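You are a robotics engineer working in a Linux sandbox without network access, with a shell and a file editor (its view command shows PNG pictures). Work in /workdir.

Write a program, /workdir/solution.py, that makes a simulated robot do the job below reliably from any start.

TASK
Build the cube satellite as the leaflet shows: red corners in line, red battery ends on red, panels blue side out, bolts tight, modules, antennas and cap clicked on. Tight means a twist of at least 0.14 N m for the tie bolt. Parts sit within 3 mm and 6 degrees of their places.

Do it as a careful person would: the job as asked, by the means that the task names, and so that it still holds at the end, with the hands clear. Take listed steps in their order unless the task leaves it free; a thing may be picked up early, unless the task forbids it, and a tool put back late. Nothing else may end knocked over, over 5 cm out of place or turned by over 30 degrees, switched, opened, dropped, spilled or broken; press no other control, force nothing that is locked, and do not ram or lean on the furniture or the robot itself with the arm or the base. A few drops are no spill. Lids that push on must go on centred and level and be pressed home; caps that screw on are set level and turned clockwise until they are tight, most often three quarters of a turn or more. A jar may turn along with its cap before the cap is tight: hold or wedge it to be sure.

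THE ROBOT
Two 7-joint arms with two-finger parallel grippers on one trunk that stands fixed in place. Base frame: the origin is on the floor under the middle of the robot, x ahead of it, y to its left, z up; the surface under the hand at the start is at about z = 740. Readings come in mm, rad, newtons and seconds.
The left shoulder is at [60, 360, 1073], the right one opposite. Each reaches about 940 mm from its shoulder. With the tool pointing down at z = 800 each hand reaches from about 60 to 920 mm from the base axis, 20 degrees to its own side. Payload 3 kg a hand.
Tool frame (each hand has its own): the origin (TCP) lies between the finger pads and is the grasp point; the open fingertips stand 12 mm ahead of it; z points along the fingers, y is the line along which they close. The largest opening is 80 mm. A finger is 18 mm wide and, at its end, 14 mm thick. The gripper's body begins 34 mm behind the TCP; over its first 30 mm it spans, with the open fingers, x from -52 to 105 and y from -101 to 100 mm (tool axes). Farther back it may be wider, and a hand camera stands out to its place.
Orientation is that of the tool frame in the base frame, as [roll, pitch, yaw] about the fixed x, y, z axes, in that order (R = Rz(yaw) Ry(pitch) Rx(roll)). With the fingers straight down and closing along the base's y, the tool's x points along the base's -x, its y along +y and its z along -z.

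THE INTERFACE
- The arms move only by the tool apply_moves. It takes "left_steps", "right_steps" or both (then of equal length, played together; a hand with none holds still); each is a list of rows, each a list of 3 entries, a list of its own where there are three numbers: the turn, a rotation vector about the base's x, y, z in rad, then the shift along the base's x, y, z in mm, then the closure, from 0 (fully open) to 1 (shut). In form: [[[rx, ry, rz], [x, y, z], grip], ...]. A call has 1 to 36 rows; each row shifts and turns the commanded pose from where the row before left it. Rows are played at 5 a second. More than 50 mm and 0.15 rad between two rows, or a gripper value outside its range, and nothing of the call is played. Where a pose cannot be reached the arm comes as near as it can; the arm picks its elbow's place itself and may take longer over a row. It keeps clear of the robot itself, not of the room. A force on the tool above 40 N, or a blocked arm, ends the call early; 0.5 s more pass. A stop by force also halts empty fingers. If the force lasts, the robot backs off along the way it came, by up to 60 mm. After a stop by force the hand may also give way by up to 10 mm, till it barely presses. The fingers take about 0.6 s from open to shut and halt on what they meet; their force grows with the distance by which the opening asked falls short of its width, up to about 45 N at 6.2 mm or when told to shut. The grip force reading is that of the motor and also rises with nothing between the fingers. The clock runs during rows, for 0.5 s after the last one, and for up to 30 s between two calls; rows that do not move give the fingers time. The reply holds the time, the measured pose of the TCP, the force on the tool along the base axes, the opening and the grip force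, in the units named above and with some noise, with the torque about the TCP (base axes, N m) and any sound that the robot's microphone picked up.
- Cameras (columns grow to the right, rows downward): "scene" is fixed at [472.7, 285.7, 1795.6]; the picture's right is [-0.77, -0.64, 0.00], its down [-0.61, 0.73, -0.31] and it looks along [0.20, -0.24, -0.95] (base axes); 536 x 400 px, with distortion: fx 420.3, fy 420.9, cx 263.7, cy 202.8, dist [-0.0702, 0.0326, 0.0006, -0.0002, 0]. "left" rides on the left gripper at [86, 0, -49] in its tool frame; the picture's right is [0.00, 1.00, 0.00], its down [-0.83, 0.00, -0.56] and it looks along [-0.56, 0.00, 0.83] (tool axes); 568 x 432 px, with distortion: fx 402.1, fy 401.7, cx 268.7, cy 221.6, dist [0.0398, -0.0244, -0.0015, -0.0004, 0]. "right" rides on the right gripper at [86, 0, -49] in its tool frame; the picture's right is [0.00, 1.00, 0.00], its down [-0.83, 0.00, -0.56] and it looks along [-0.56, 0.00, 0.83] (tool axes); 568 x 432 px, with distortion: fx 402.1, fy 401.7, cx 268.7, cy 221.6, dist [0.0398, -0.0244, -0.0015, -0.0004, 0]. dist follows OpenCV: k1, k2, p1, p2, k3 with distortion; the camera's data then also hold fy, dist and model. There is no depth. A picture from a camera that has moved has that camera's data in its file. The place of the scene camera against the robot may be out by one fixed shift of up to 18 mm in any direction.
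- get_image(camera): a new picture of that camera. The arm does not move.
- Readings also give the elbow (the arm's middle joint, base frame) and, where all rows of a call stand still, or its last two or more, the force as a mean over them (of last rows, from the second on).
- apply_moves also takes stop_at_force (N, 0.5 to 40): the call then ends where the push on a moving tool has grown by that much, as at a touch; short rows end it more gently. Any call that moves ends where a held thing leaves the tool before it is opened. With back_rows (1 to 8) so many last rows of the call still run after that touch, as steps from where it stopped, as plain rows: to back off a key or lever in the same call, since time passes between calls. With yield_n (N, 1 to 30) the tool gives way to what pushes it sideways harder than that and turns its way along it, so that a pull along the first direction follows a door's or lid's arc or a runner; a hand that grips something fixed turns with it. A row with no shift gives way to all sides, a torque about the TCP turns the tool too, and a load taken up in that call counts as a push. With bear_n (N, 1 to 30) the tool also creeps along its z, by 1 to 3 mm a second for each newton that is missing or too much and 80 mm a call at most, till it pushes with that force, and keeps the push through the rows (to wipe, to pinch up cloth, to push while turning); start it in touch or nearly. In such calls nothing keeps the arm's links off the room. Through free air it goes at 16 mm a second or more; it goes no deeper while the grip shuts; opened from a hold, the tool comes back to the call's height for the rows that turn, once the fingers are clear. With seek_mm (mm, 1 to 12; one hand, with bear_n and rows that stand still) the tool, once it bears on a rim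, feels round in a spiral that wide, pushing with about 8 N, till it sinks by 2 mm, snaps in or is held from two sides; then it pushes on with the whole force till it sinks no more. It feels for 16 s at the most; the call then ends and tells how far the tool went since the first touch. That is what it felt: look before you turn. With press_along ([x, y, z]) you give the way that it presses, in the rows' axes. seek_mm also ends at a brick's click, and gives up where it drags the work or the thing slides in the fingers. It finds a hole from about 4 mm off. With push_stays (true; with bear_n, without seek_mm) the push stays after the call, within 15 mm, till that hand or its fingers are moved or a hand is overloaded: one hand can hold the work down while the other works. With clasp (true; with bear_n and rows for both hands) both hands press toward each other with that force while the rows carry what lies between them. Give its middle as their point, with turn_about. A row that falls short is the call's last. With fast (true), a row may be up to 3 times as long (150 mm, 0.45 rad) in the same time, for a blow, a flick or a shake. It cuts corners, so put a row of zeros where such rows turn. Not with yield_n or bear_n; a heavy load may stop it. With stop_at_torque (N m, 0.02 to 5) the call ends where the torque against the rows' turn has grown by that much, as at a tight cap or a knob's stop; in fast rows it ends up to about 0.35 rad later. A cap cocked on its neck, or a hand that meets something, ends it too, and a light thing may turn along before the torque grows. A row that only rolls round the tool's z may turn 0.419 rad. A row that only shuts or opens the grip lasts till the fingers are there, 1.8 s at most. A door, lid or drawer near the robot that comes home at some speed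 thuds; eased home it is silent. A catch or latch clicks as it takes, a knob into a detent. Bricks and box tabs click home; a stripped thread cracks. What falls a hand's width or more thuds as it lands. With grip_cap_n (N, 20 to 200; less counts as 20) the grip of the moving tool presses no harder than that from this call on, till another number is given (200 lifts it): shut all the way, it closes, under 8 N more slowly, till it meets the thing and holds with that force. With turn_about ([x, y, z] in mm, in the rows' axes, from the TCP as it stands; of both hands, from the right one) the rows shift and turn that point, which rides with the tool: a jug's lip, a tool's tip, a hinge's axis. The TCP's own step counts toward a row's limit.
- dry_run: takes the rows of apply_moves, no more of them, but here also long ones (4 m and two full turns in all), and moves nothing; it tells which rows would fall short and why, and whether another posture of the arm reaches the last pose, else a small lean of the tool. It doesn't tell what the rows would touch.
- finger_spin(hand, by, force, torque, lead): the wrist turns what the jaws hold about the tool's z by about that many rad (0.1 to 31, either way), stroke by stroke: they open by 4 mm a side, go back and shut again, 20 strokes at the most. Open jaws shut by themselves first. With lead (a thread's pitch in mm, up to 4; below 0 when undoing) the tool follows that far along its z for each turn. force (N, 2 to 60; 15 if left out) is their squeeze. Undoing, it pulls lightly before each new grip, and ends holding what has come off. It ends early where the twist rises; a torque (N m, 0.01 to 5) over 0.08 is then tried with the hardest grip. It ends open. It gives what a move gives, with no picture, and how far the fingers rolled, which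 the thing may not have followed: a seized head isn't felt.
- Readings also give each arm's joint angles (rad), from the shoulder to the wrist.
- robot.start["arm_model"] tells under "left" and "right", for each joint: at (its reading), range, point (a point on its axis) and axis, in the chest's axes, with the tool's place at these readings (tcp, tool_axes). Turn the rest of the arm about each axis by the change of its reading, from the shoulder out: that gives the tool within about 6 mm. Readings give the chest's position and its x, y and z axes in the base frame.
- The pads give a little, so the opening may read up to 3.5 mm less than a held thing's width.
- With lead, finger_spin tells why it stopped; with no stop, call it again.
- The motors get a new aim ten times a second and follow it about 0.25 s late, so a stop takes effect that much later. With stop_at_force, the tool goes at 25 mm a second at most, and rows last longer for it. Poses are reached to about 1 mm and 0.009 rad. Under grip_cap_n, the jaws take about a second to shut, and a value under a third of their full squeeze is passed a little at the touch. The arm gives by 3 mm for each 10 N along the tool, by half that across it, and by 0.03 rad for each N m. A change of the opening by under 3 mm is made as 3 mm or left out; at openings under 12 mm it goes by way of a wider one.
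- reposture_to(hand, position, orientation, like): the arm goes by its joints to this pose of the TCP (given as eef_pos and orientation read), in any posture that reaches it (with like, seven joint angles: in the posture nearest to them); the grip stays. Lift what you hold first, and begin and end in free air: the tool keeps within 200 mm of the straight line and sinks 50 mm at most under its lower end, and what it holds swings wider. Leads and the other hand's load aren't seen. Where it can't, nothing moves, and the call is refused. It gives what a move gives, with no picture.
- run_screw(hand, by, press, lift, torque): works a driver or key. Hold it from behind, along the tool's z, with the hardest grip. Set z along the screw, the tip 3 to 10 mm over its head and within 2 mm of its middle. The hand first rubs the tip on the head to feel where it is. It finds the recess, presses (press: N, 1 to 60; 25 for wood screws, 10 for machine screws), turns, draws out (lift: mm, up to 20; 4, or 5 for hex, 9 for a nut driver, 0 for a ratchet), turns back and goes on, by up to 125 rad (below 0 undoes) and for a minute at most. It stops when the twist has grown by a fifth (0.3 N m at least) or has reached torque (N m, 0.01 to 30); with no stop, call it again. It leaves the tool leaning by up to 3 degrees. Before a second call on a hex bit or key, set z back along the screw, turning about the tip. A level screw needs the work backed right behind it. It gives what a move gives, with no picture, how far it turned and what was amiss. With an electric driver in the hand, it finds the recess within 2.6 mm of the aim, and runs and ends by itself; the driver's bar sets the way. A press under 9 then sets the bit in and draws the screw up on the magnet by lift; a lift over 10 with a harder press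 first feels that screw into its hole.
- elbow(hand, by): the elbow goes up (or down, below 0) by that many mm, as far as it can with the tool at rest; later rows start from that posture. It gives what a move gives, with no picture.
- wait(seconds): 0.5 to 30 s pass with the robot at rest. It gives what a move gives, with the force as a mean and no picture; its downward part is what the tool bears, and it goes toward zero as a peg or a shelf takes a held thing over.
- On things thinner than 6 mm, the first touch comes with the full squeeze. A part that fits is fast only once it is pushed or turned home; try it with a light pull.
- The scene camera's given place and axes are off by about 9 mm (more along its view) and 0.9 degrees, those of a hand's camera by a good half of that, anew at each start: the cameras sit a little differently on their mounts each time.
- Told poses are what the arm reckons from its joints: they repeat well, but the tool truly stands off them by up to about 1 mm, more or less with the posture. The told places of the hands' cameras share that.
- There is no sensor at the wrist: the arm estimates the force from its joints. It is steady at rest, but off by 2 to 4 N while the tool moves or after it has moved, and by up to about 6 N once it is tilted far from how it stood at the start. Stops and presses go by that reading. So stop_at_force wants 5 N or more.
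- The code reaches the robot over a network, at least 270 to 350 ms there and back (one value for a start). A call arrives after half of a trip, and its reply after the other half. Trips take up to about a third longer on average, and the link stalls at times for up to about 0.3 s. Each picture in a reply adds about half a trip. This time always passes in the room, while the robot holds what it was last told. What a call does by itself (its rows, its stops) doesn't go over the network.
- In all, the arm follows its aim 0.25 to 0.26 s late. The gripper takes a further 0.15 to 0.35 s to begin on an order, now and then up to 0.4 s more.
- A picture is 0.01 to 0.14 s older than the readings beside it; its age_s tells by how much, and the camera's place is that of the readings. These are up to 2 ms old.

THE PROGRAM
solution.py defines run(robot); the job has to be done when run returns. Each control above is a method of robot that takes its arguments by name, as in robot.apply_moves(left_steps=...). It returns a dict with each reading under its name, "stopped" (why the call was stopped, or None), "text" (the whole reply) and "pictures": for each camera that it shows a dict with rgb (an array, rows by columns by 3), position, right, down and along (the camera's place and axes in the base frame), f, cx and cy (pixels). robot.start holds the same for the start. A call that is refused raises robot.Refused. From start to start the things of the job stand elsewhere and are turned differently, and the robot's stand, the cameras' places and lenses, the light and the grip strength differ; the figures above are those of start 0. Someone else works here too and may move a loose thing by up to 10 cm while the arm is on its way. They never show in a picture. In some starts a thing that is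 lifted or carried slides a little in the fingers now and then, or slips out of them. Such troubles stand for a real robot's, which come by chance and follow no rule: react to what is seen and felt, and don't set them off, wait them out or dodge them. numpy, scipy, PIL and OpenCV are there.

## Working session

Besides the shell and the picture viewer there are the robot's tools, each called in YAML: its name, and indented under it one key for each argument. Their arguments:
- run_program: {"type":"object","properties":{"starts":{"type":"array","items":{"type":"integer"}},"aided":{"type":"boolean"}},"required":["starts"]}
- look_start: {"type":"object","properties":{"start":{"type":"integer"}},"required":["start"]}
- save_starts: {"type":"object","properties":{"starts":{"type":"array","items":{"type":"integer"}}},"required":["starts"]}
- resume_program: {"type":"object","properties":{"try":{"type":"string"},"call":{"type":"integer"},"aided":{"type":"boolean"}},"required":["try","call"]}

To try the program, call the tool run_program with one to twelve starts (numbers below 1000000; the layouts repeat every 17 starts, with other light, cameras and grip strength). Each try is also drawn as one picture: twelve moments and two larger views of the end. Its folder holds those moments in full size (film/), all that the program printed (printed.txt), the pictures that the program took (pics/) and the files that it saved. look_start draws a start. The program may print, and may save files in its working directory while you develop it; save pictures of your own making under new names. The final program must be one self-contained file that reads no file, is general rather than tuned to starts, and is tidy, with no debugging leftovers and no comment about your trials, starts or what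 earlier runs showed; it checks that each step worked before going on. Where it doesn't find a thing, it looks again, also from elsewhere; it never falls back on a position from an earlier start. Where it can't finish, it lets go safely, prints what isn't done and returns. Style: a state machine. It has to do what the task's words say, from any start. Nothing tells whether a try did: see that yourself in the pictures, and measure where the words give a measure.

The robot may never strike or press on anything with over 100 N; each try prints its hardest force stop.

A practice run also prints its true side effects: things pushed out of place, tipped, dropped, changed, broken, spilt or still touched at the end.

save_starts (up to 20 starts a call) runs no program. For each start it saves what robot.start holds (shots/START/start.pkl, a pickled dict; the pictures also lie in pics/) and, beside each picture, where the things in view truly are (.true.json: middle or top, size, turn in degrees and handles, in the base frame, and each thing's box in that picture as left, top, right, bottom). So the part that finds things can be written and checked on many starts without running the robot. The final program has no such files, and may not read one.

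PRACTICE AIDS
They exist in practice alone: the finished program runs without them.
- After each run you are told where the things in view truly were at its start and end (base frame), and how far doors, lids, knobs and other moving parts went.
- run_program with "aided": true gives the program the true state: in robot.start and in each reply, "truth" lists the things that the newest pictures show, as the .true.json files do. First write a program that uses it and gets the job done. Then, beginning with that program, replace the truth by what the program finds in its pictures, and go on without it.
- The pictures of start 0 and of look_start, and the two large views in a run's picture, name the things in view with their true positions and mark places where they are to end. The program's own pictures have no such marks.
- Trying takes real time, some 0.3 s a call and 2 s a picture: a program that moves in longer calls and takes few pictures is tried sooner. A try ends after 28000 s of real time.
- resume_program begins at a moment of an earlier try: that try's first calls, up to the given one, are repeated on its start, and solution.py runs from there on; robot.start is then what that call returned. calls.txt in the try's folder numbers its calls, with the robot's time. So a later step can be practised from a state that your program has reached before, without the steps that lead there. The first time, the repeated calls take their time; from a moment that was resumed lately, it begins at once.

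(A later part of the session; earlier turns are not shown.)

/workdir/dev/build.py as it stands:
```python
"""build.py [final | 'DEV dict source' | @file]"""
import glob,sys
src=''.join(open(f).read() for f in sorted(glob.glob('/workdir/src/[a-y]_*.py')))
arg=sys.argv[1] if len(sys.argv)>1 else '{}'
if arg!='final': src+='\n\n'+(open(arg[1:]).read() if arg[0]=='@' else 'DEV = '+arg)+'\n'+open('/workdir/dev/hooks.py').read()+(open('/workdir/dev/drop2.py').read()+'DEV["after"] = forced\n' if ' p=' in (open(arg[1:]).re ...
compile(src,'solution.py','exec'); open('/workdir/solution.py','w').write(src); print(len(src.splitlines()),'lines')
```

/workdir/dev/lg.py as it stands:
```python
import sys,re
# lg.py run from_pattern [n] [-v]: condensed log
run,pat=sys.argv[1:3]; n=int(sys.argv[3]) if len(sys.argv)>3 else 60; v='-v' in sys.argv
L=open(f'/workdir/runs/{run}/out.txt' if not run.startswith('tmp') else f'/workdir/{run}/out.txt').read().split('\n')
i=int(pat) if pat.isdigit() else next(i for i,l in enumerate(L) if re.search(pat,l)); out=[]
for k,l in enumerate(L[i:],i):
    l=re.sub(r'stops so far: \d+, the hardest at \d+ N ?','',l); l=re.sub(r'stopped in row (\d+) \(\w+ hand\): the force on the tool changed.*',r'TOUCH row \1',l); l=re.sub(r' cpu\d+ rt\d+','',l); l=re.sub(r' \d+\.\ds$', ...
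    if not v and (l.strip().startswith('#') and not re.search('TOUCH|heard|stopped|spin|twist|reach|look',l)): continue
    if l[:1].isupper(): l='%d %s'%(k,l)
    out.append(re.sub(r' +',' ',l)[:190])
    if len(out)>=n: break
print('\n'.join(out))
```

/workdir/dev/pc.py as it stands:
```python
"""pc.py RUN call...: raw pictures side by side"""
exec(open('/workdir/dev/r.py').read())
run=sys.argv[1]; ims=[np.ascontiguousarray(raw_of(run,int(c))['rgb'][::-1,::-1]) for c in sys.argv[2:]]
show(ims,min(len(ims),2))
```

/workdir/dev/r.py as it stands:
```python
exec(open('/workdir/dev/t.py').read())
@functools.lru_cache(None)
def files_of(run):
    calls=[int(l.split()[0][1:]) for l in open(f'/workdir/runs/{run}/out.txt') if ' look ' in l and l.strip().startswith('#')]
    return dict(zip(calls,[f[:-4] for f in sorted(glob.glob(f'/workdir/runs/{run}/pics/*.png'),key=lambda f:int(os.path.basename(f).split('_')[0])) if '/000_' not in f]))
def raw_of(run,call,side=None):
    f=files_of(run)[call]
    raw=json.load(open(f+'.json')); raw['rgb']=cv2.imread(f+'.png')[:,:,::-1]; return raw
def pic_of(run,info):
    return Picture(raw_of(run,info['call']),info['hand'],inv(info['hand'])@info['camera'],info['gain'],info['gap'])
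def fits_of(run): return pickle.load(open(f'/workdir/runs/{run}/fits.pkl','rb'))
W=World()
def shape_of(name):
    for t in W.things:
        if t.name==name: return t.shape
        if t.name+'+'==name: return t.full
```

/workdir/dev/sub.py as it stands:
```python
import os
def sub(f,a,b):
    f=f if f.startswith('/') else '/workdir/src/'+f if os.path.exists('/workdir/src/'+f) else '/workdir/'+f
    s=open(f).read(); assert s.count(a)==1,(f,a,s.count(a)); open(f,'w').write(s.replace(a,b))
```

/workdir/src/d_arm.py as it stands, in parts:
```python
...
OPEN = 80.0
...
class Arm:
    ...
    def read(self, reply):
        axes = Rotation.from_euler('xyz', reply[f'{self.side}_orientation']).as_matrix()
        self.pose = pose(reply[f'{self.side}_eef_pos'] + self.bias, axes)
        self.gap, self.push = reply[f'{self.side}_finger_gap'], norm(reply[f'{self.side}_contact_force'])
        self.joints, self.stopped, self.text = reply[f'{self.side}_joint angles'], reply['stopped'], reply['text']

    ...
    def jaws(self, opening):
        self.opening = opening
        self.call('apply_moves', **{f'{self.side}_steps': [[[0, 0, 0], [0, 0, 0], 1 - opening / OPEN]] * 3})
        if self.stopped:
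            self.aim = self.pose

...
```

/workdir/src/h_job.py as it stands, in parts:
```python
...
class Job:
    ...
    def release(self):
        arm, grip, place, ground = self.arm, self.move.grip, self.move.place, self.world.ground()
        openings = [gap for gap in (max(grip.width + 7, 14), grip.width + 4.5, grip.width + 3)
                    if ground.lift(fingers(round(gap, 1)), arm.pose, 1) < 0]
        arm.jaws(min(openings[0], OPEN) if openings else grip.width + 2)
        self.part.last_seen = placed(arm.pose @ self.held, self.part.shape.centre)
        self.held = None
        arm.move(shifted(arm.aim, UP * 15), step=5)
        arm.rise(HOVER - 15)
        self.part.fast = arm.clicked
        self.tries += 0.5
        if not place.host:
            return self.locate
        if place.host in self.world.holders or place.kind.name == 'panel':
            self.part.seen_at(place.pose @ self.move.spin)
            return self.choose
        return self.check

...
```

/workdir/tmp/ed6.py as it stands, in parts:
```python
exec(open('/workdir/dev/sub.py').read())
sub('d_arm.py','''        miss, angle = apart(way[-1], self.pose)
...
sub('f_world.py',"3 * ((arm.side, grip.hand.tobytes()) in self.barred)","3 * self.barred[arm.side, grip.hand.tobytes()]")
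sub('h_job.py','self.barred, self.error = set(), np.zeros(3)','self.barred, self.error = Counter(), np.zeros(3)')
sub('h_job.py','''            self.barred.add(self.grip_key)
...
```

```bash
cd /workdir && python3 dev/pc.py 033_start109 169 177 183 185; sed -n 1,260p src/b_shapes.py | sed -n 130,260p
```

```text
        keep = self.colour_at(point + 0.1 * normal) == ''
        self.skin = np.vstack([self.edge[self.side == 0], point[keep]])
        colour = self.colour_at(point - 0.1 * normal)
        keep &= np.isin(colour, [*HUES, 'dark', 'plain'])
        self.face, self.normal, self.face_colour = point[keep], normal[keep], colour[keep]

    def outline(self, where, eye):
        """The edge points that face the eye, and their directions."""
        views = unit(placed(inv(where), eye) - self.edge)
        across = np.cross(self.along, views)
        facing = np.maximum(*((flank * views).sum(1) for flank in self.flanks)) > 0.08
        shown = (facing | (self.side != 0)) & (norm(across, axis=1) > 0.2)
        points = self.edge + self.side[:, None] * unit(across)
        return placed(where, points[shown]), self.along[shown] @ where[:3, :3].T


# Hue in degrees, its tolerance and the least saturation of each colour.
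HUES = {'red': (353, 17, 0.35), 'orange': (19, 10, 0.5), 'yellow': (45, 15, 0.4),
        'green': (140, 28, 0.27), 'teal': (184, 17, 0.35), 'blue': (219, 16, 0.42),
        'navy': (232, 22, 0.25), 'purple': (268, 21, 0.3)}
CORNERS = [(1, 1), (1, -1), (-1, -1), (-1, 1)]
STOREY, SLOT, HOLE, PEG = 28.0, 46.4, 43.0, 37.0
PITCH, THREAD = 0.8, 5.0


def plate(height):
    """The square plate with four holes and a red corner, as on the jig and the top."""
    red = [box(x, y, (0, height + 0.02), 'red') for x, y in (
        ((-50.02, -39), (22, 39)), ((-39, -24), (26, 50.02)))]
    holes = [rod(HOLE * a, HOLE * b, 2.6, coat(height), 'dark') for a, b in CORNERS]
    return [box(50, 50, (0, height))] + red + holes


def deck(colour):
    solids = [box(44.5, 36, (1, 2.6), colour), box(36, 44.5, (1, 2.6), colour)]
    for a, b in CORNERS:
        paint = 'red' if (a, b) == (-1, 1) else 'grey'
        solids += [box((36 * a, 50 * a), (36 * b, 50 * b), (0, STOREY), paint),
                   rod(HOLE * a, HOLE * b, 2.85, coat(STOREY), 'dark')]
        for low, high in ((48, 50), (42.5, 44.7)):
            solids += [box((33 * a, 36 * a), (low * b, high * b), (0, STOREY), paint),
                       box((low * a, high * a), (33 * b, 36 * b), (0, STOREY), paint)]
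    for y in (39, -39):
        solids += [rod(8, y, 4.5, (2, STOREY), 'brass'), rod(8, y, 2, (STOREY, 32))]
    return solids


def filled(holder, part, slots, key, area):
    """The shape of a holder with a part in each slot, in the parts' axes."""
    axes = slots[0][:3, :3]
    points = [slot[:3, 3] @ axes for slot in slots]
    solids = [solid._replace(middle=solid.middle @ axes, half=abs(solid.half @ axes)) for solid in holder.solids]
    solids += [solid for point in points for solid in moved(part.solids, point)]
    return Shape(solids, 4, key, area, points + part.anchors[0], 1.1)


@functools.lru_cache(maxsize=None)
def stacked(base, *storeys):
    """One shape for a base and the storeys on it."""
    solids = [solid for k, storey in enumerate(storeys) for solid in moved(storey.solids, k * STOREY * UP)]
    return Shape(base.solids + solids, 4) if storeys else base


def battery_deck():
    solids = deck('yellow') + [box(5.9, 20, (2, 24), 'dark')]
    for a in (1, -1):
        solids += [box((20.5 * a, 38.5 * a), (-33, -8.7), coat(2.6), 'red'),
                   box((24 * a, 35 * a), (-35.5, -33.5), (2, 16), 'red'),
                   box((24 * a, 35 * a), (33.5, 35.5), (2, 16))]
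        solids += [box((x * a - 1, x * a + 1), (y - 3.3, y + 3.3), (2, 11), 'dark')
                   for x in (19.3, 39.7) for y in (24, -24)]
    return Shape(solids, 4, 'yellow', 5000)


def socket_deck(colour):
    rim = [box((-37.35, -34.6), 18.35, (2, 9)), box((-17.4, -14.65), 18.35, (2, 9)),
           box((-37.35, -14.65), (15.6, 18.35), (2, 9)), box((-37.35, -14.65), (-18.35, -15.6), (2, 9))]
    return Shape(deck(colour) + rim + [box((2, 22), 18, (2, 23))], 4, colour, 5000)


def module(colour):
    solids = [box(7, 14, (0, 2), colour), box(8, 15, (1.4, 20.7), colour), box(5, 11, (20, 21), 'plain')]
    return Shape(solids, 2, colour, 700, [(0, 0, 10)])


BOLT_SOLIDS = [rod(0, 0, 2.42, (0.7, 12), 'thread'), rod(0, 0, 2.42, (12, 101)), rod(0, 0, 9.7, (100.3, 111.3), 'dark')]
ANTENNA_SOLIDS = [rod(0, 0, 6.7, (1, 21), 'yellow'), rod(0, 0, 5, (0, 24), 'yellow'),
                  rod(0, 0, 2, (24, 76.5), 'dark')]
PANEL_SOLIDS = [box(1.1, 35.5, (2.5, 80.3)), box(1.1, 33, (0, 82.8)),
                box(coat(-1.1), 32, (4, 79), 'gold'), box(coat(-1.12), 27.7, (7.6, 39.9), 'navy'),
                box(coat(-1.12), 27.7, (42.8, 75.2), 'navy')]
BOLT_SLOTS = [at(0, y, 4) for y in (66, 22, -22, -66)]
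ANTENNA_SLOTS = [at(0, y, 4) for y in (20, -20)]
PANEL_SLOTS = [at(x, y, 4) for x in (-24, 24) for y in (46, -46)]
CELL_SLOTS = [at(x, 0, 15, roll=90) for x in (-21, 21)]


class Catalogue:
    """The shapes of the parts and their holders."""

    def __init__(self):
        self.jig = Shape(
            [box(69.8, 77.6, (-22, -11), 'dark'), box(13.8, 69.5, (-12, -3.4))] + moved(plate(12), -12 * UP),
            4, 'red', 500, [(-34, 35, 0)])
        self.jig.marks = [(50 * a, 50 * b, 0) for a, b in CORNERS]
        self.pads = Shape([box((8.5, 8.75), (40 * side, 49.35 * side), (-5.5, 9.7), 'dark') for side in (1, -1)], 0.7)
        self.pads.marks = [(8.75, 49.35 * side, 9.7) for side in (1, -1)]
        self.yellow = battery_deck()
        self.green, self.blue = socket_deck('green'), socket_deck('blue')
        self.top = Shape(
            plate(6) + [rod(0, 0, 11.8, (6, 20.8), 'dark')]
            + [rod(x, 0, 3, (6, 13.3), 'yellow') for x in (PEG, -PEG)]
            + [rod(8, y, 2.45, coat(6), 'dark') for y in (39, -39)], 3, 'red', 500, [(-34, 35, 6)])
        self.orange, self.purple = module('orange'), module('purple')
        self.cell = Shape([rod(0, 0, 9, (-32.2, 20), 'teal'), rod(0, 0, 9, (20, 31.5), 'red')],
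                          2.5, 'teal', 950, [(0, 0, -6)])
        self.cap = Shape([rod(0, 0, 14.9, (0, 16), 'red'), rod(0, 0, 12.4, (-0.02, PAINT), 'hollow')],
                         2, 'red', 850, [(0, 0, 8)], 1.15)
        self.bolt = Shape(BOLT_SOLIDS, 2.5, 'dark', 400, [(0, 0, 106)])
        self.antenna = Shape(ANTENNA_SOLIDS, 2, 'yellow', 250, [(0, 0, 12)])
        self.panel = Shape(PANEL_SOLIDS, 3, 'even', 2500, [(0, 0, z) for z in (41.5, 24, 59)], 1.1)
        self.cradle = Shape([box(38, 36, (0, 4.5))] + [
            box((x - 1.5, x + 1.5), (y - 2.5, y + 2.5), (4, 12))
            for x in (-32, -10, 10, 32) for y in (21, -21)], 4)
        self.bolt_block = Shape([box(14, 82, (0, 44.4))], 5)
        self.antenna_stand = Shape([box(14, 34, (0, 4.5))], 3)
        self.panel_rack = Shape([box(35, 90, (0, 4))] + [
            solid for slot in PANEL_SLOTS for solid in moved(
                [box(5.3, 40, (0, 16)), box(1.5, 36.5, coat(16), 'slot')], slot[:3, 3])], 5)
```

View /workdir/tmp/m.png

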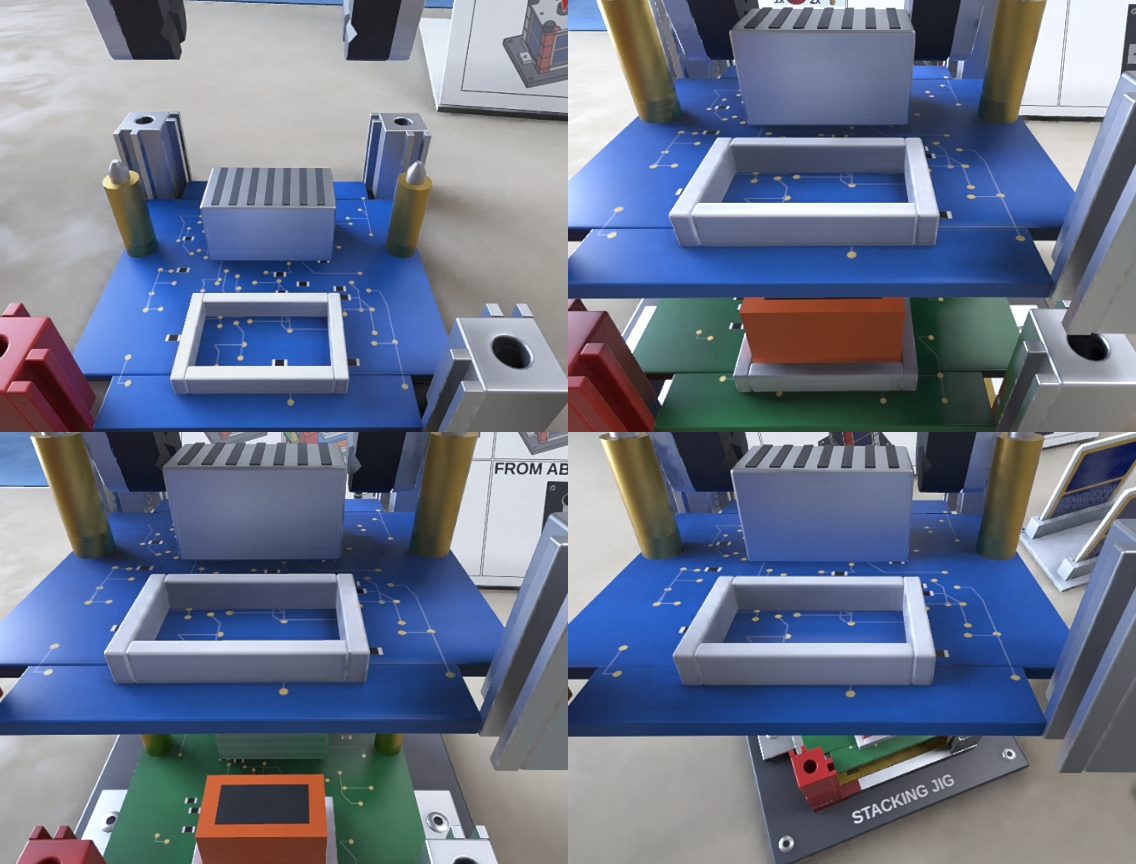

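```bash
cd /workdir && python3 - <<'E'
exec(open('/workdir/dev/sub.py').read())
sub('h_job.py',"arm.jaws(min(openings[0], OPEN) if openings else grip.width + 2)","arm.jaws(min(openings[0], grip.opening) if openings else grip.width + 2)")
E
n=$(grep -n "plan purple" runs/033_start110/out.txt | head -1 | cut -d: -f1); python3 dev/lg.py 033_start110 $((n-1)) 110 | cut -c1-170 | grep -v "^ *#.*look\|CHOOSE\|snap [0-9]"
```

```text
 plan purple module (616.1 -194.6 740.0 y152.2 t0.1) left cost 0.5 w 30 pick (614.7 -193.8 759.4 y152 l10) put (745.5 99.2 842.9 y0 l10) to (743.8 99.2 821.5 y0.1 t0.0) F
479 APPROACH t426 tries 0 purple module
 [190] track purple module (615.9 -194.2 740.7 y152.2 t0.1) e1.00 c1.00 n113 d[-0.3 0.4 0.7]
483 PICK t432 tries 0 purple module
 held (616.0 -194.1 748.8 y152.0 t0.1) in hand [0.17 0. 9.1 ] feeler 0
489 BRING t440 tries 0 purple module
 #215 l n26 (624.0 9.4 810.6 y152 l10) gap 0.0 gf 20 F [1, 0, 0] q [ 0. 0.8 0.6 1.8 -0.7 0.5 -2.6] stopped in row 17 (left hand): the held thing left the tool; the comman
 !! MISHAP Slip stopped in row 17 (left hand): the held thing left the tool; the commanded pose is now the measured one
492 RECOVER t444 tries 1 purple module
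496 LOCATE t446 tries 1 purple module
 [191] search purple module (672.4 -8.4 748.0 y122.7 t89.9) e0.87 c0.85 n399
 [192] track purple module (672.5 -8.4 747.9 y29.1 t89.9) e0.87 c0.85 n399 d[ 0.1 0. -0.1]
 rests (672.4 -8.4 748.0 y122.7 t89.9) vs seat [-75.4 -97.9 -84. ] 108.2 fast False
508 MAKE_ROOM t462 tries 1 purple module
 plan purple module (672.4 -8.4 748.0 y122.7 t89.9) left cost 1.4 w 29 pick (668.4 1.2 760.0 y-0 l-0) put (628.5 365.0 760.0 y-22 l-0) to (628.6 354.6 748.0 y90.0 t90.0) 
510 APPROACH t462 tries 1 purple module
 [194] track purple module (672.2 -8.8 748.5 y119.0 t89.9) e0.87 c1.00 n154 d[-0.1 -0.4 0.5]
514 PICK t472 tries 1 purple module
 held (671.9 -9.1 756.8 y-101.7 t90.1) in hand [ 0.1 0.08 12.15] feeler 0
520 CARRY t479 tries 1 purple module
522 LOWER t484 tries 1 purple module
 #232 l n5 f6 (628.4 364.4 760.8 y-22 l-0) gap 20.2 gf 27 F [-1, 0, 1] TOUCH row 3
 lowered in h 0.7
526 RELEASE t487 tries 1 purple module
530 LOCATE t492 tries 1.5 purple module
 [195] search purple module (622.1 355.5 748.0 y15.6 t90.0) e0.83 c0.83 n388
 [196] track purple module (622.3 355.9 747.1 y75.6 t87.2) e0.82 c0.87 n364 d[ 0.2 0.5 -0.9]
 rests (622.1 355.5 748.0 y15.6 t90.0) vs seat [-2.5 0.1 -0. ] 22.1 fast False
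 plan purple module (622.1 355.5 748.0 y15.6 t90.0) left cost 3.0 w 30 pick (627.1 367.7 756.9 y-112 l-20) put (631.3 354.6 758.6 y-0 l46) to (628.6 354.6 742.8 y0.0 t24.
543 APPROACH t504 tries 1.5 purple module
 [198] track purple module (622.5 356.4 748.8 y12.1 t90.0) e1.00 c0.99 n127 d[0.4 0.9 0.9]
547 PICK t512 tries 1.5 purple module
 held (622.6 356.1 756.9 y-5.0 t89.9) in hand [0.85 0. 9.56] feeler 0
553 CARRY t520 tries 1.5 purple module
555 ALIGN t525 tries 1.5 purple module
 [199] track purple module inhand d[ 0.2 -0. -0.5] a[0. 0.2 0.1] e0.92 n224
 held (629.0 354.0 752.1 y179.9 t24.0) in hand [ 0.35 -0.03 9.78] feeler 0
561 LOWER t527 tries 1.5 purple module
 #254 l n5 f6 (631.9 354.7 759.9 y-0 l46) gap 29.4 gf 27 F [-4, 1, 3] TOUCH row 4
 lowered in h 0.9
565 RELEASE t531 tries 1.5 purple module
569 LOCATE t536 tries 2 purple module
 [200] search purple module (629.4 354.4 740.0 y-179.6 t0.1) e0.97 c0.95 n375
 [201] track purple module (629.4 354.4 740.3 y-179.6 t0.1) e0.97 c0.95 n375 d[-0. -0. 0.3]
 rests (629.4 354.4 740.0 y-179.6 t0.1) vs seat [ 5.1 -0.1 -1.9] 24.0 fast False
 plan purple module (629.4 354.4 740.0 y-179.6 t0.1) left cost 0.0 w 30 pick (629.4 354.5 759.5 y0 l0) put (743.8 99.2 843.0 y0 l-0) to (743.8 99.2 821.5 y0.1 t0.0) FINAL
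582 APPROACH t548 tries 2 purple module
 [203] track purple module (629.3 354.4 740.9 y-179.5 t0.1) e1.00 c1.00 n127 d[-0.2 0. 0.9]
586 PICK t554 tries 2 purple module
 held (629.0 354.0 748.8 y-179.5 t0.4) in hand [ 0.03 -0. 9.27] feeler 0
592 BRING t562 tries 2 purple module
594 CARRY t566 tries 2 purple module
596 ALIGN t569 tries 2 purple module
 [204] track purple module inhand d[ 0.3 -0. 0.2] a[-0.3 0.2 0.2] e0.59 n180
 [205] track None (769.9 99.6 762.2 y0.2 t0.1) e0.70 c0.78 n678 d[0.1 0.3 0.2]
 held (743.5 98.2 836.1 y-179.7 t0.3) in hand [-0.21 -0.07 9.09] feeler 0
603 LOWER t571 tries 2 purple module
 #277 l n6 f6 (743.6 99.3 845.8 y0 l-0) gap 29.4 gf 26 F [0, 0, 0] TOUCH row 6
 lowered BLOCKED h 4.5
607 LOWER t576 tries 2 purple module
 #279 l n5 f6 (743.8 99.4 845.8 y0 l-1) gap 29.4 gf 27 F [0, 0, 0] TOUCH row 5
 lowered BLOCKED h 22.9
612 ALIGN t582 tries 2 purple module
 [206] track purple module inhand d[ 0.3 -0. 0.2] a[-0.2 0.1 0.1] e0.68 n178
 [207] track None (770.3 99.8 762.0 y0.2 t0.0) e0.71 c0.81 n675 d[0.4 0.5 0. ]
 held (744.4 99.7 836.1 y-179.8 t0.4) in hand [-0.28 -0.06 9.03] feeler 2
619 LOWER t584 tries 2 purple module
 #285 l n5 f6 (744.1 99.6 846.2 y0 l-0) gap 29.4 gf 27 F [0, 1, -1] TOUCH row 5
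 lowered BLOCKED h 5.1
623 LOWER t588 tries 2 purple module
 #287 l n5 f6 (744.4 99.4 846.0 y0 l-0) gap 29.4 gf 27 F [0, 1, -1] TOUCH row 5
 lowered BLOCKED h 4.9
627 LOWER t592 tries 2 purple module
 #289 l n5 f6 (744.7 100.4 846.4 y-0 l0) gap 29.4 gf 27 F [0, 1, 0] TOUCH row 5
 lowered BLOCKED h 5.3
631 LOWER t595 tries 2 purple module
 lowered in h 1.2
636 RELEASE t601 tries 2 purple module
 #293 l n3 (743.2 99.8 841.5 y-0 l-1) gap 37.4 gf 0 F [0, 1, 2] heard: snap
640 CHECK t607 tries 2.5 purple module
 [208] track None (769.9 99.3 762.2 y0.2 t0.1) e0.74 c0.72 n734 d[0. 0. 0.2]
 [213] track purple module (743.8 99.2 821.9 y-179.8 t0.6) e0.99 c1.00 n96 d[ 0. -0. 0.2]
```

```bash
cd /workdir && n=$(grep -n "plan antenna" runs/033_start104/out.txt | head -1 | cut -d: -f1); python3 dev/lg.py 033_start104 $((n-1)) 150 | cut -c1-150 | grep -v "^ *#.*look\|CHOOSE\|snap [0-9]" | grep -v "search" | head -90
```

```text
 plan antenna (730.0 -285.0 744.0 y-0.1 t0.1) right cost 2.3 w 4 pick (731.7 -285.5 795.8 y-15 l30) put (806.1 99.6 903.8 y-150 l30) to (807.6 100.5 8
1006 APPROACH t1625 tries 0 antenna
 [422] track antenna stand (730.2 -264.6 740.0 y-0.1 t0.1) e0.83 c0.50 n88 d[0.2 0.4 0. ]
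 [423] track antenna (729.9 -285.1 744.0 y-0.1 t0.2) e0.81 c0.87 n129 d[-0.1 -0.1 -0. ]
1011 PICK t1631 tries 0 antenna
 held (729.6 -284.7 751.7 y0.0 t0.3) in hand [-5. 0. 13.04] feeler 0
1017 BRING t1639 tries 0 antenna
1018 CARRY t1639 tries 0 antenna
1021 ALIGN t1649 tries 0 antenna
 [424] track antenna inhand d[-0. -0.1 0. ] a[-0.3 -0. 0.1] e0.71 n134
 [425] track None (770.4 100.4 761.8 y0.2 t0.0) e0.87 c0.78 n261 d[-0.2 0.1 -0.2]
 held (807.1 101.1 869.4 y-134.4 t0.3) in hand [-4.96 -0.14 13.04] feeler 0
1028 LOWER t1650 tries 0 antenna
 lowered in h -1.1
1034 RELEASE t1660 tries 0 antenna
1038 CHECK t1666 tries 0.5 antenna
 [426] track None (770.5 100.4 761.9 y0.2 t0.0) e0.92 c0.77 n255 d[-0. 0.1 -0.1]
 [432] track antenna (808.6 100.7 854.6 y-134.6 t0.6) e0.78 c0.48 n128 d[ 0.2 -0.1 0.1]
 [433] track None (770.8 100.2 762.2 y0.2 t0.0) e0.87 c0.67 n285 d[ 0.2 -0.1 0.2]
 [439] track antenna (808.1 100.3 852.0 y-134.6 t0.3) e0.78 c0.54 n255 d[ 0.1 -0.1 0. ]
 rests (808.0 100.4 852.0 y-134.6 t0.0) vs seat [ 0.4 -0.1 -0. ] 0.0 fast False
1049 PRESS t1674 tries 0.5 antenna
 #499 l n13 f27 (812.9 98.8 939.7 y-0 l-9) gap 0.0 gf 24 F [-4, 0, 22] q [ 0.3 0.9 0.1 1.1 -0.2 1. 0.4] heard: snap
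1056 CHECK t1695 tries 0.5 antenna
 [440] track None (770.9 99.7 761.9 y0.4 t0.0) e0.94 c0.54 n53 d[ 0.3 -0.6 -0.1]
 [446] track antenna (807.1 100.2 852.0 y-134.6 t0.4) e0.76 c0.72 n130 d[-0.1 -0.2 0. ]
 rests (807.2 100.4 852.0 y-134.6 t0.0) vs seat [-0.4 -0.1 0. ] 0.0 fast True
1063 ACCEPT t1695 tries 0.5 antenna
 plan antenna (730.1 -245.0 744.0 y-0.1 t0.1) right cost 0.9 w 4 pick (730.8 -245.1 794.6 y-0 l12) put (732.9 99.7 902.6 y-150 l12) to (733.6 100.0 85
1067 APPROACH t1695 tries 0 antenna
 [447] track antenna stand (730.7 -264.7 740.1 y-0.1 t0.1) e0.89 c0.50 n87 d[0.7 0.4 0.1]
 [448] track antenna (730.0 -245.1 744.0 y-0.1 t0.2) e0.87 c0.97 n130 d[-0.1 -0. -0. ]
1073 PICK t1706 tries 0 antenna
 held (730.5 -244.9 752.0 y0.2 t0.2) in hand [-1.72 -0. 12.19] feeler 0
1079 BRING t1714 tries 0 antenna
 #511 r n31 (650.4 33.6 852.8 y0 l12) gap 0.0 gf 22 F [0, -2, -1] q [ 0.7 0.9 -0.2 1.3 0.3 1.2 0.4] stopped in row 23 (right hand): the held thing lef
 !! MISHAP Slip stopped in row 23 (right hand): the held thing left the tool; the commanded pose is now the measured one
1082 RECOVER t1719 tries 1 antenna
1086 LOCATE t1721 tries 1 antenna
 [450] track antenna (657.0 3.2 738.9 y-4.0 t0.3) e0.85 c0.96 n389 d[ 0.2 -0.2 -1.1]
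 rests (656.9 3.3 740.0 y6.1 t0.2) vs seat [ -76.6 -96.8 -112. ] 0.2 fast False
 plan antenna (656.9 3.3 740.0 y6.1 t0.2) left cost 0.3 w 4 pick (657.0 3.2 789.0 y6 l0) put (733.6 100.0 901.0 y0 l-0) to (733.6 100.0 852.0 y0.4 t0.
1099 APPROACH t1733 tries 1 antenna
 [452] track antenna (655.9 2.8 740.4 y0.9 t0.2) e0.78 c1.00 n130 d[-0.9 -0.5 0.4]
1104 PICK t1748 tries 1 antenna
 held (656.2 2.5 748.6 y6.0 t0.1) in hand [ 0.31 -0. 10.5 ] feeler 0
1110 BRING t1756 tries 1 antenna
1112 CARRY t1758 tries 1 antenna
1114 ALIGN t1761 tries 1 antenna
 [453] track antenna inhand d[-0.2 0. -0.1] a[-0.3 0.3 -0. ] e0.67 n184
 [454] track None (771.0 100.3 762.0 y0.4 t0.1) e0.75 c0.82 n419 d[ 0.4 -0. 0. ]
 held (733.4 99.7 869.1 y0.2 t0.4) in hand [ 0.53 -0.05 10.58] feeler 0
1121 LOWER t1763 tries 1 antenna
 #533 l n8 f6 (733.8 99.8 907.4 y0 l-0) gap 3.7 gf 32 F [1, 0, 2] TOUCH row 7
 lowered BLOCKED h 6.5
1125 LOWER t1768 tries 1 antenna
 #535 l n8 f6 (734.8 99.6 909.0 y1 l-1) gap 3.7 gf 32 F [0, -1, 2] TOUCH row 6
 lowered BLOCKED h 25.0
1130 ALIGN t1773 tries 1 antenna
 [455] track antenna inhand d[-0.2 0. -0.2] a[-0.3 0.3 -0. ] e0.65 n184
 [456] track None (771.1 100.6 761.9 y0.4 t0.1) e0.77 c0.82 n418 d[ 0.5 0.4 -0.1]
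 held (734.3 100.1 868.5 y0.3 t0.2) in hand [ 0.59 -0.05 10.65] feeler 2
1137 LOWER t1775 tries 1 antenna
 #541 l n8 f6 (734.7 101.0 908.9 y0 l-1) gap 3.7 gf 32 F [-1, -2, 1] TOUCH row 6
 lowered BLOCKED h 8.1
1141 LOWER t1780 tries 1 antenna
 #543 l n8 f6 (734.3 100.1 907.8 y0 l-0) gap 3.7 gf 32 F [-1, -1, 1] TOUCH row 6
 lowered BLOCKED h 7.0
1145 LOWER t1784 tries 1 antenna
 #545 l n8 f6 (735.3 100.7 909.1 y0 l-1) gap 3.7 gf 32 F [1, -1, 2] TOUCH row 5
 lowered BLOCKED h 8.3
1149 LOWER t1787 tries 1 antenna
 #548 l n4 f7 (733.3 100.0 902.8 y0 l-1) gap 3.7 gf 32 F [0, -1, 1] TOUCH row 4
 #549 l n10 f27 (734.8 99.5 901.2 y0 l-1) gap 3.7 gf 32 F [-5, 2, 17] heard: snap
 lowered in h 0.4
1155 RELEASE t1796 tries 1 antenna
1159 CHECK t1801 tries 1.5 antenna
 [457] track None (771.1 100.3 762.1 y0.4 t0.0) e0.81 c0.79 n407 d[0.5 0. 0.1]
 [463] track antenna (732.8 99.8 852.0 y0.3 t0.8) e0.74 c0.99 n129 d[-0.3 0. 0. ]
 rests (733.1 99.8 852.0 y0.4 t0.0) vs seat [-0.4 -0.3 -0. ] 0.0 fast True
1166 ACCEPT t1801 tries 1.5 antenna
1169 FINISH t1801 tries 0 antenna
```

```bash
cd /workdir && python3 dev/build.py '{}'
```

```text
2157 lines
```

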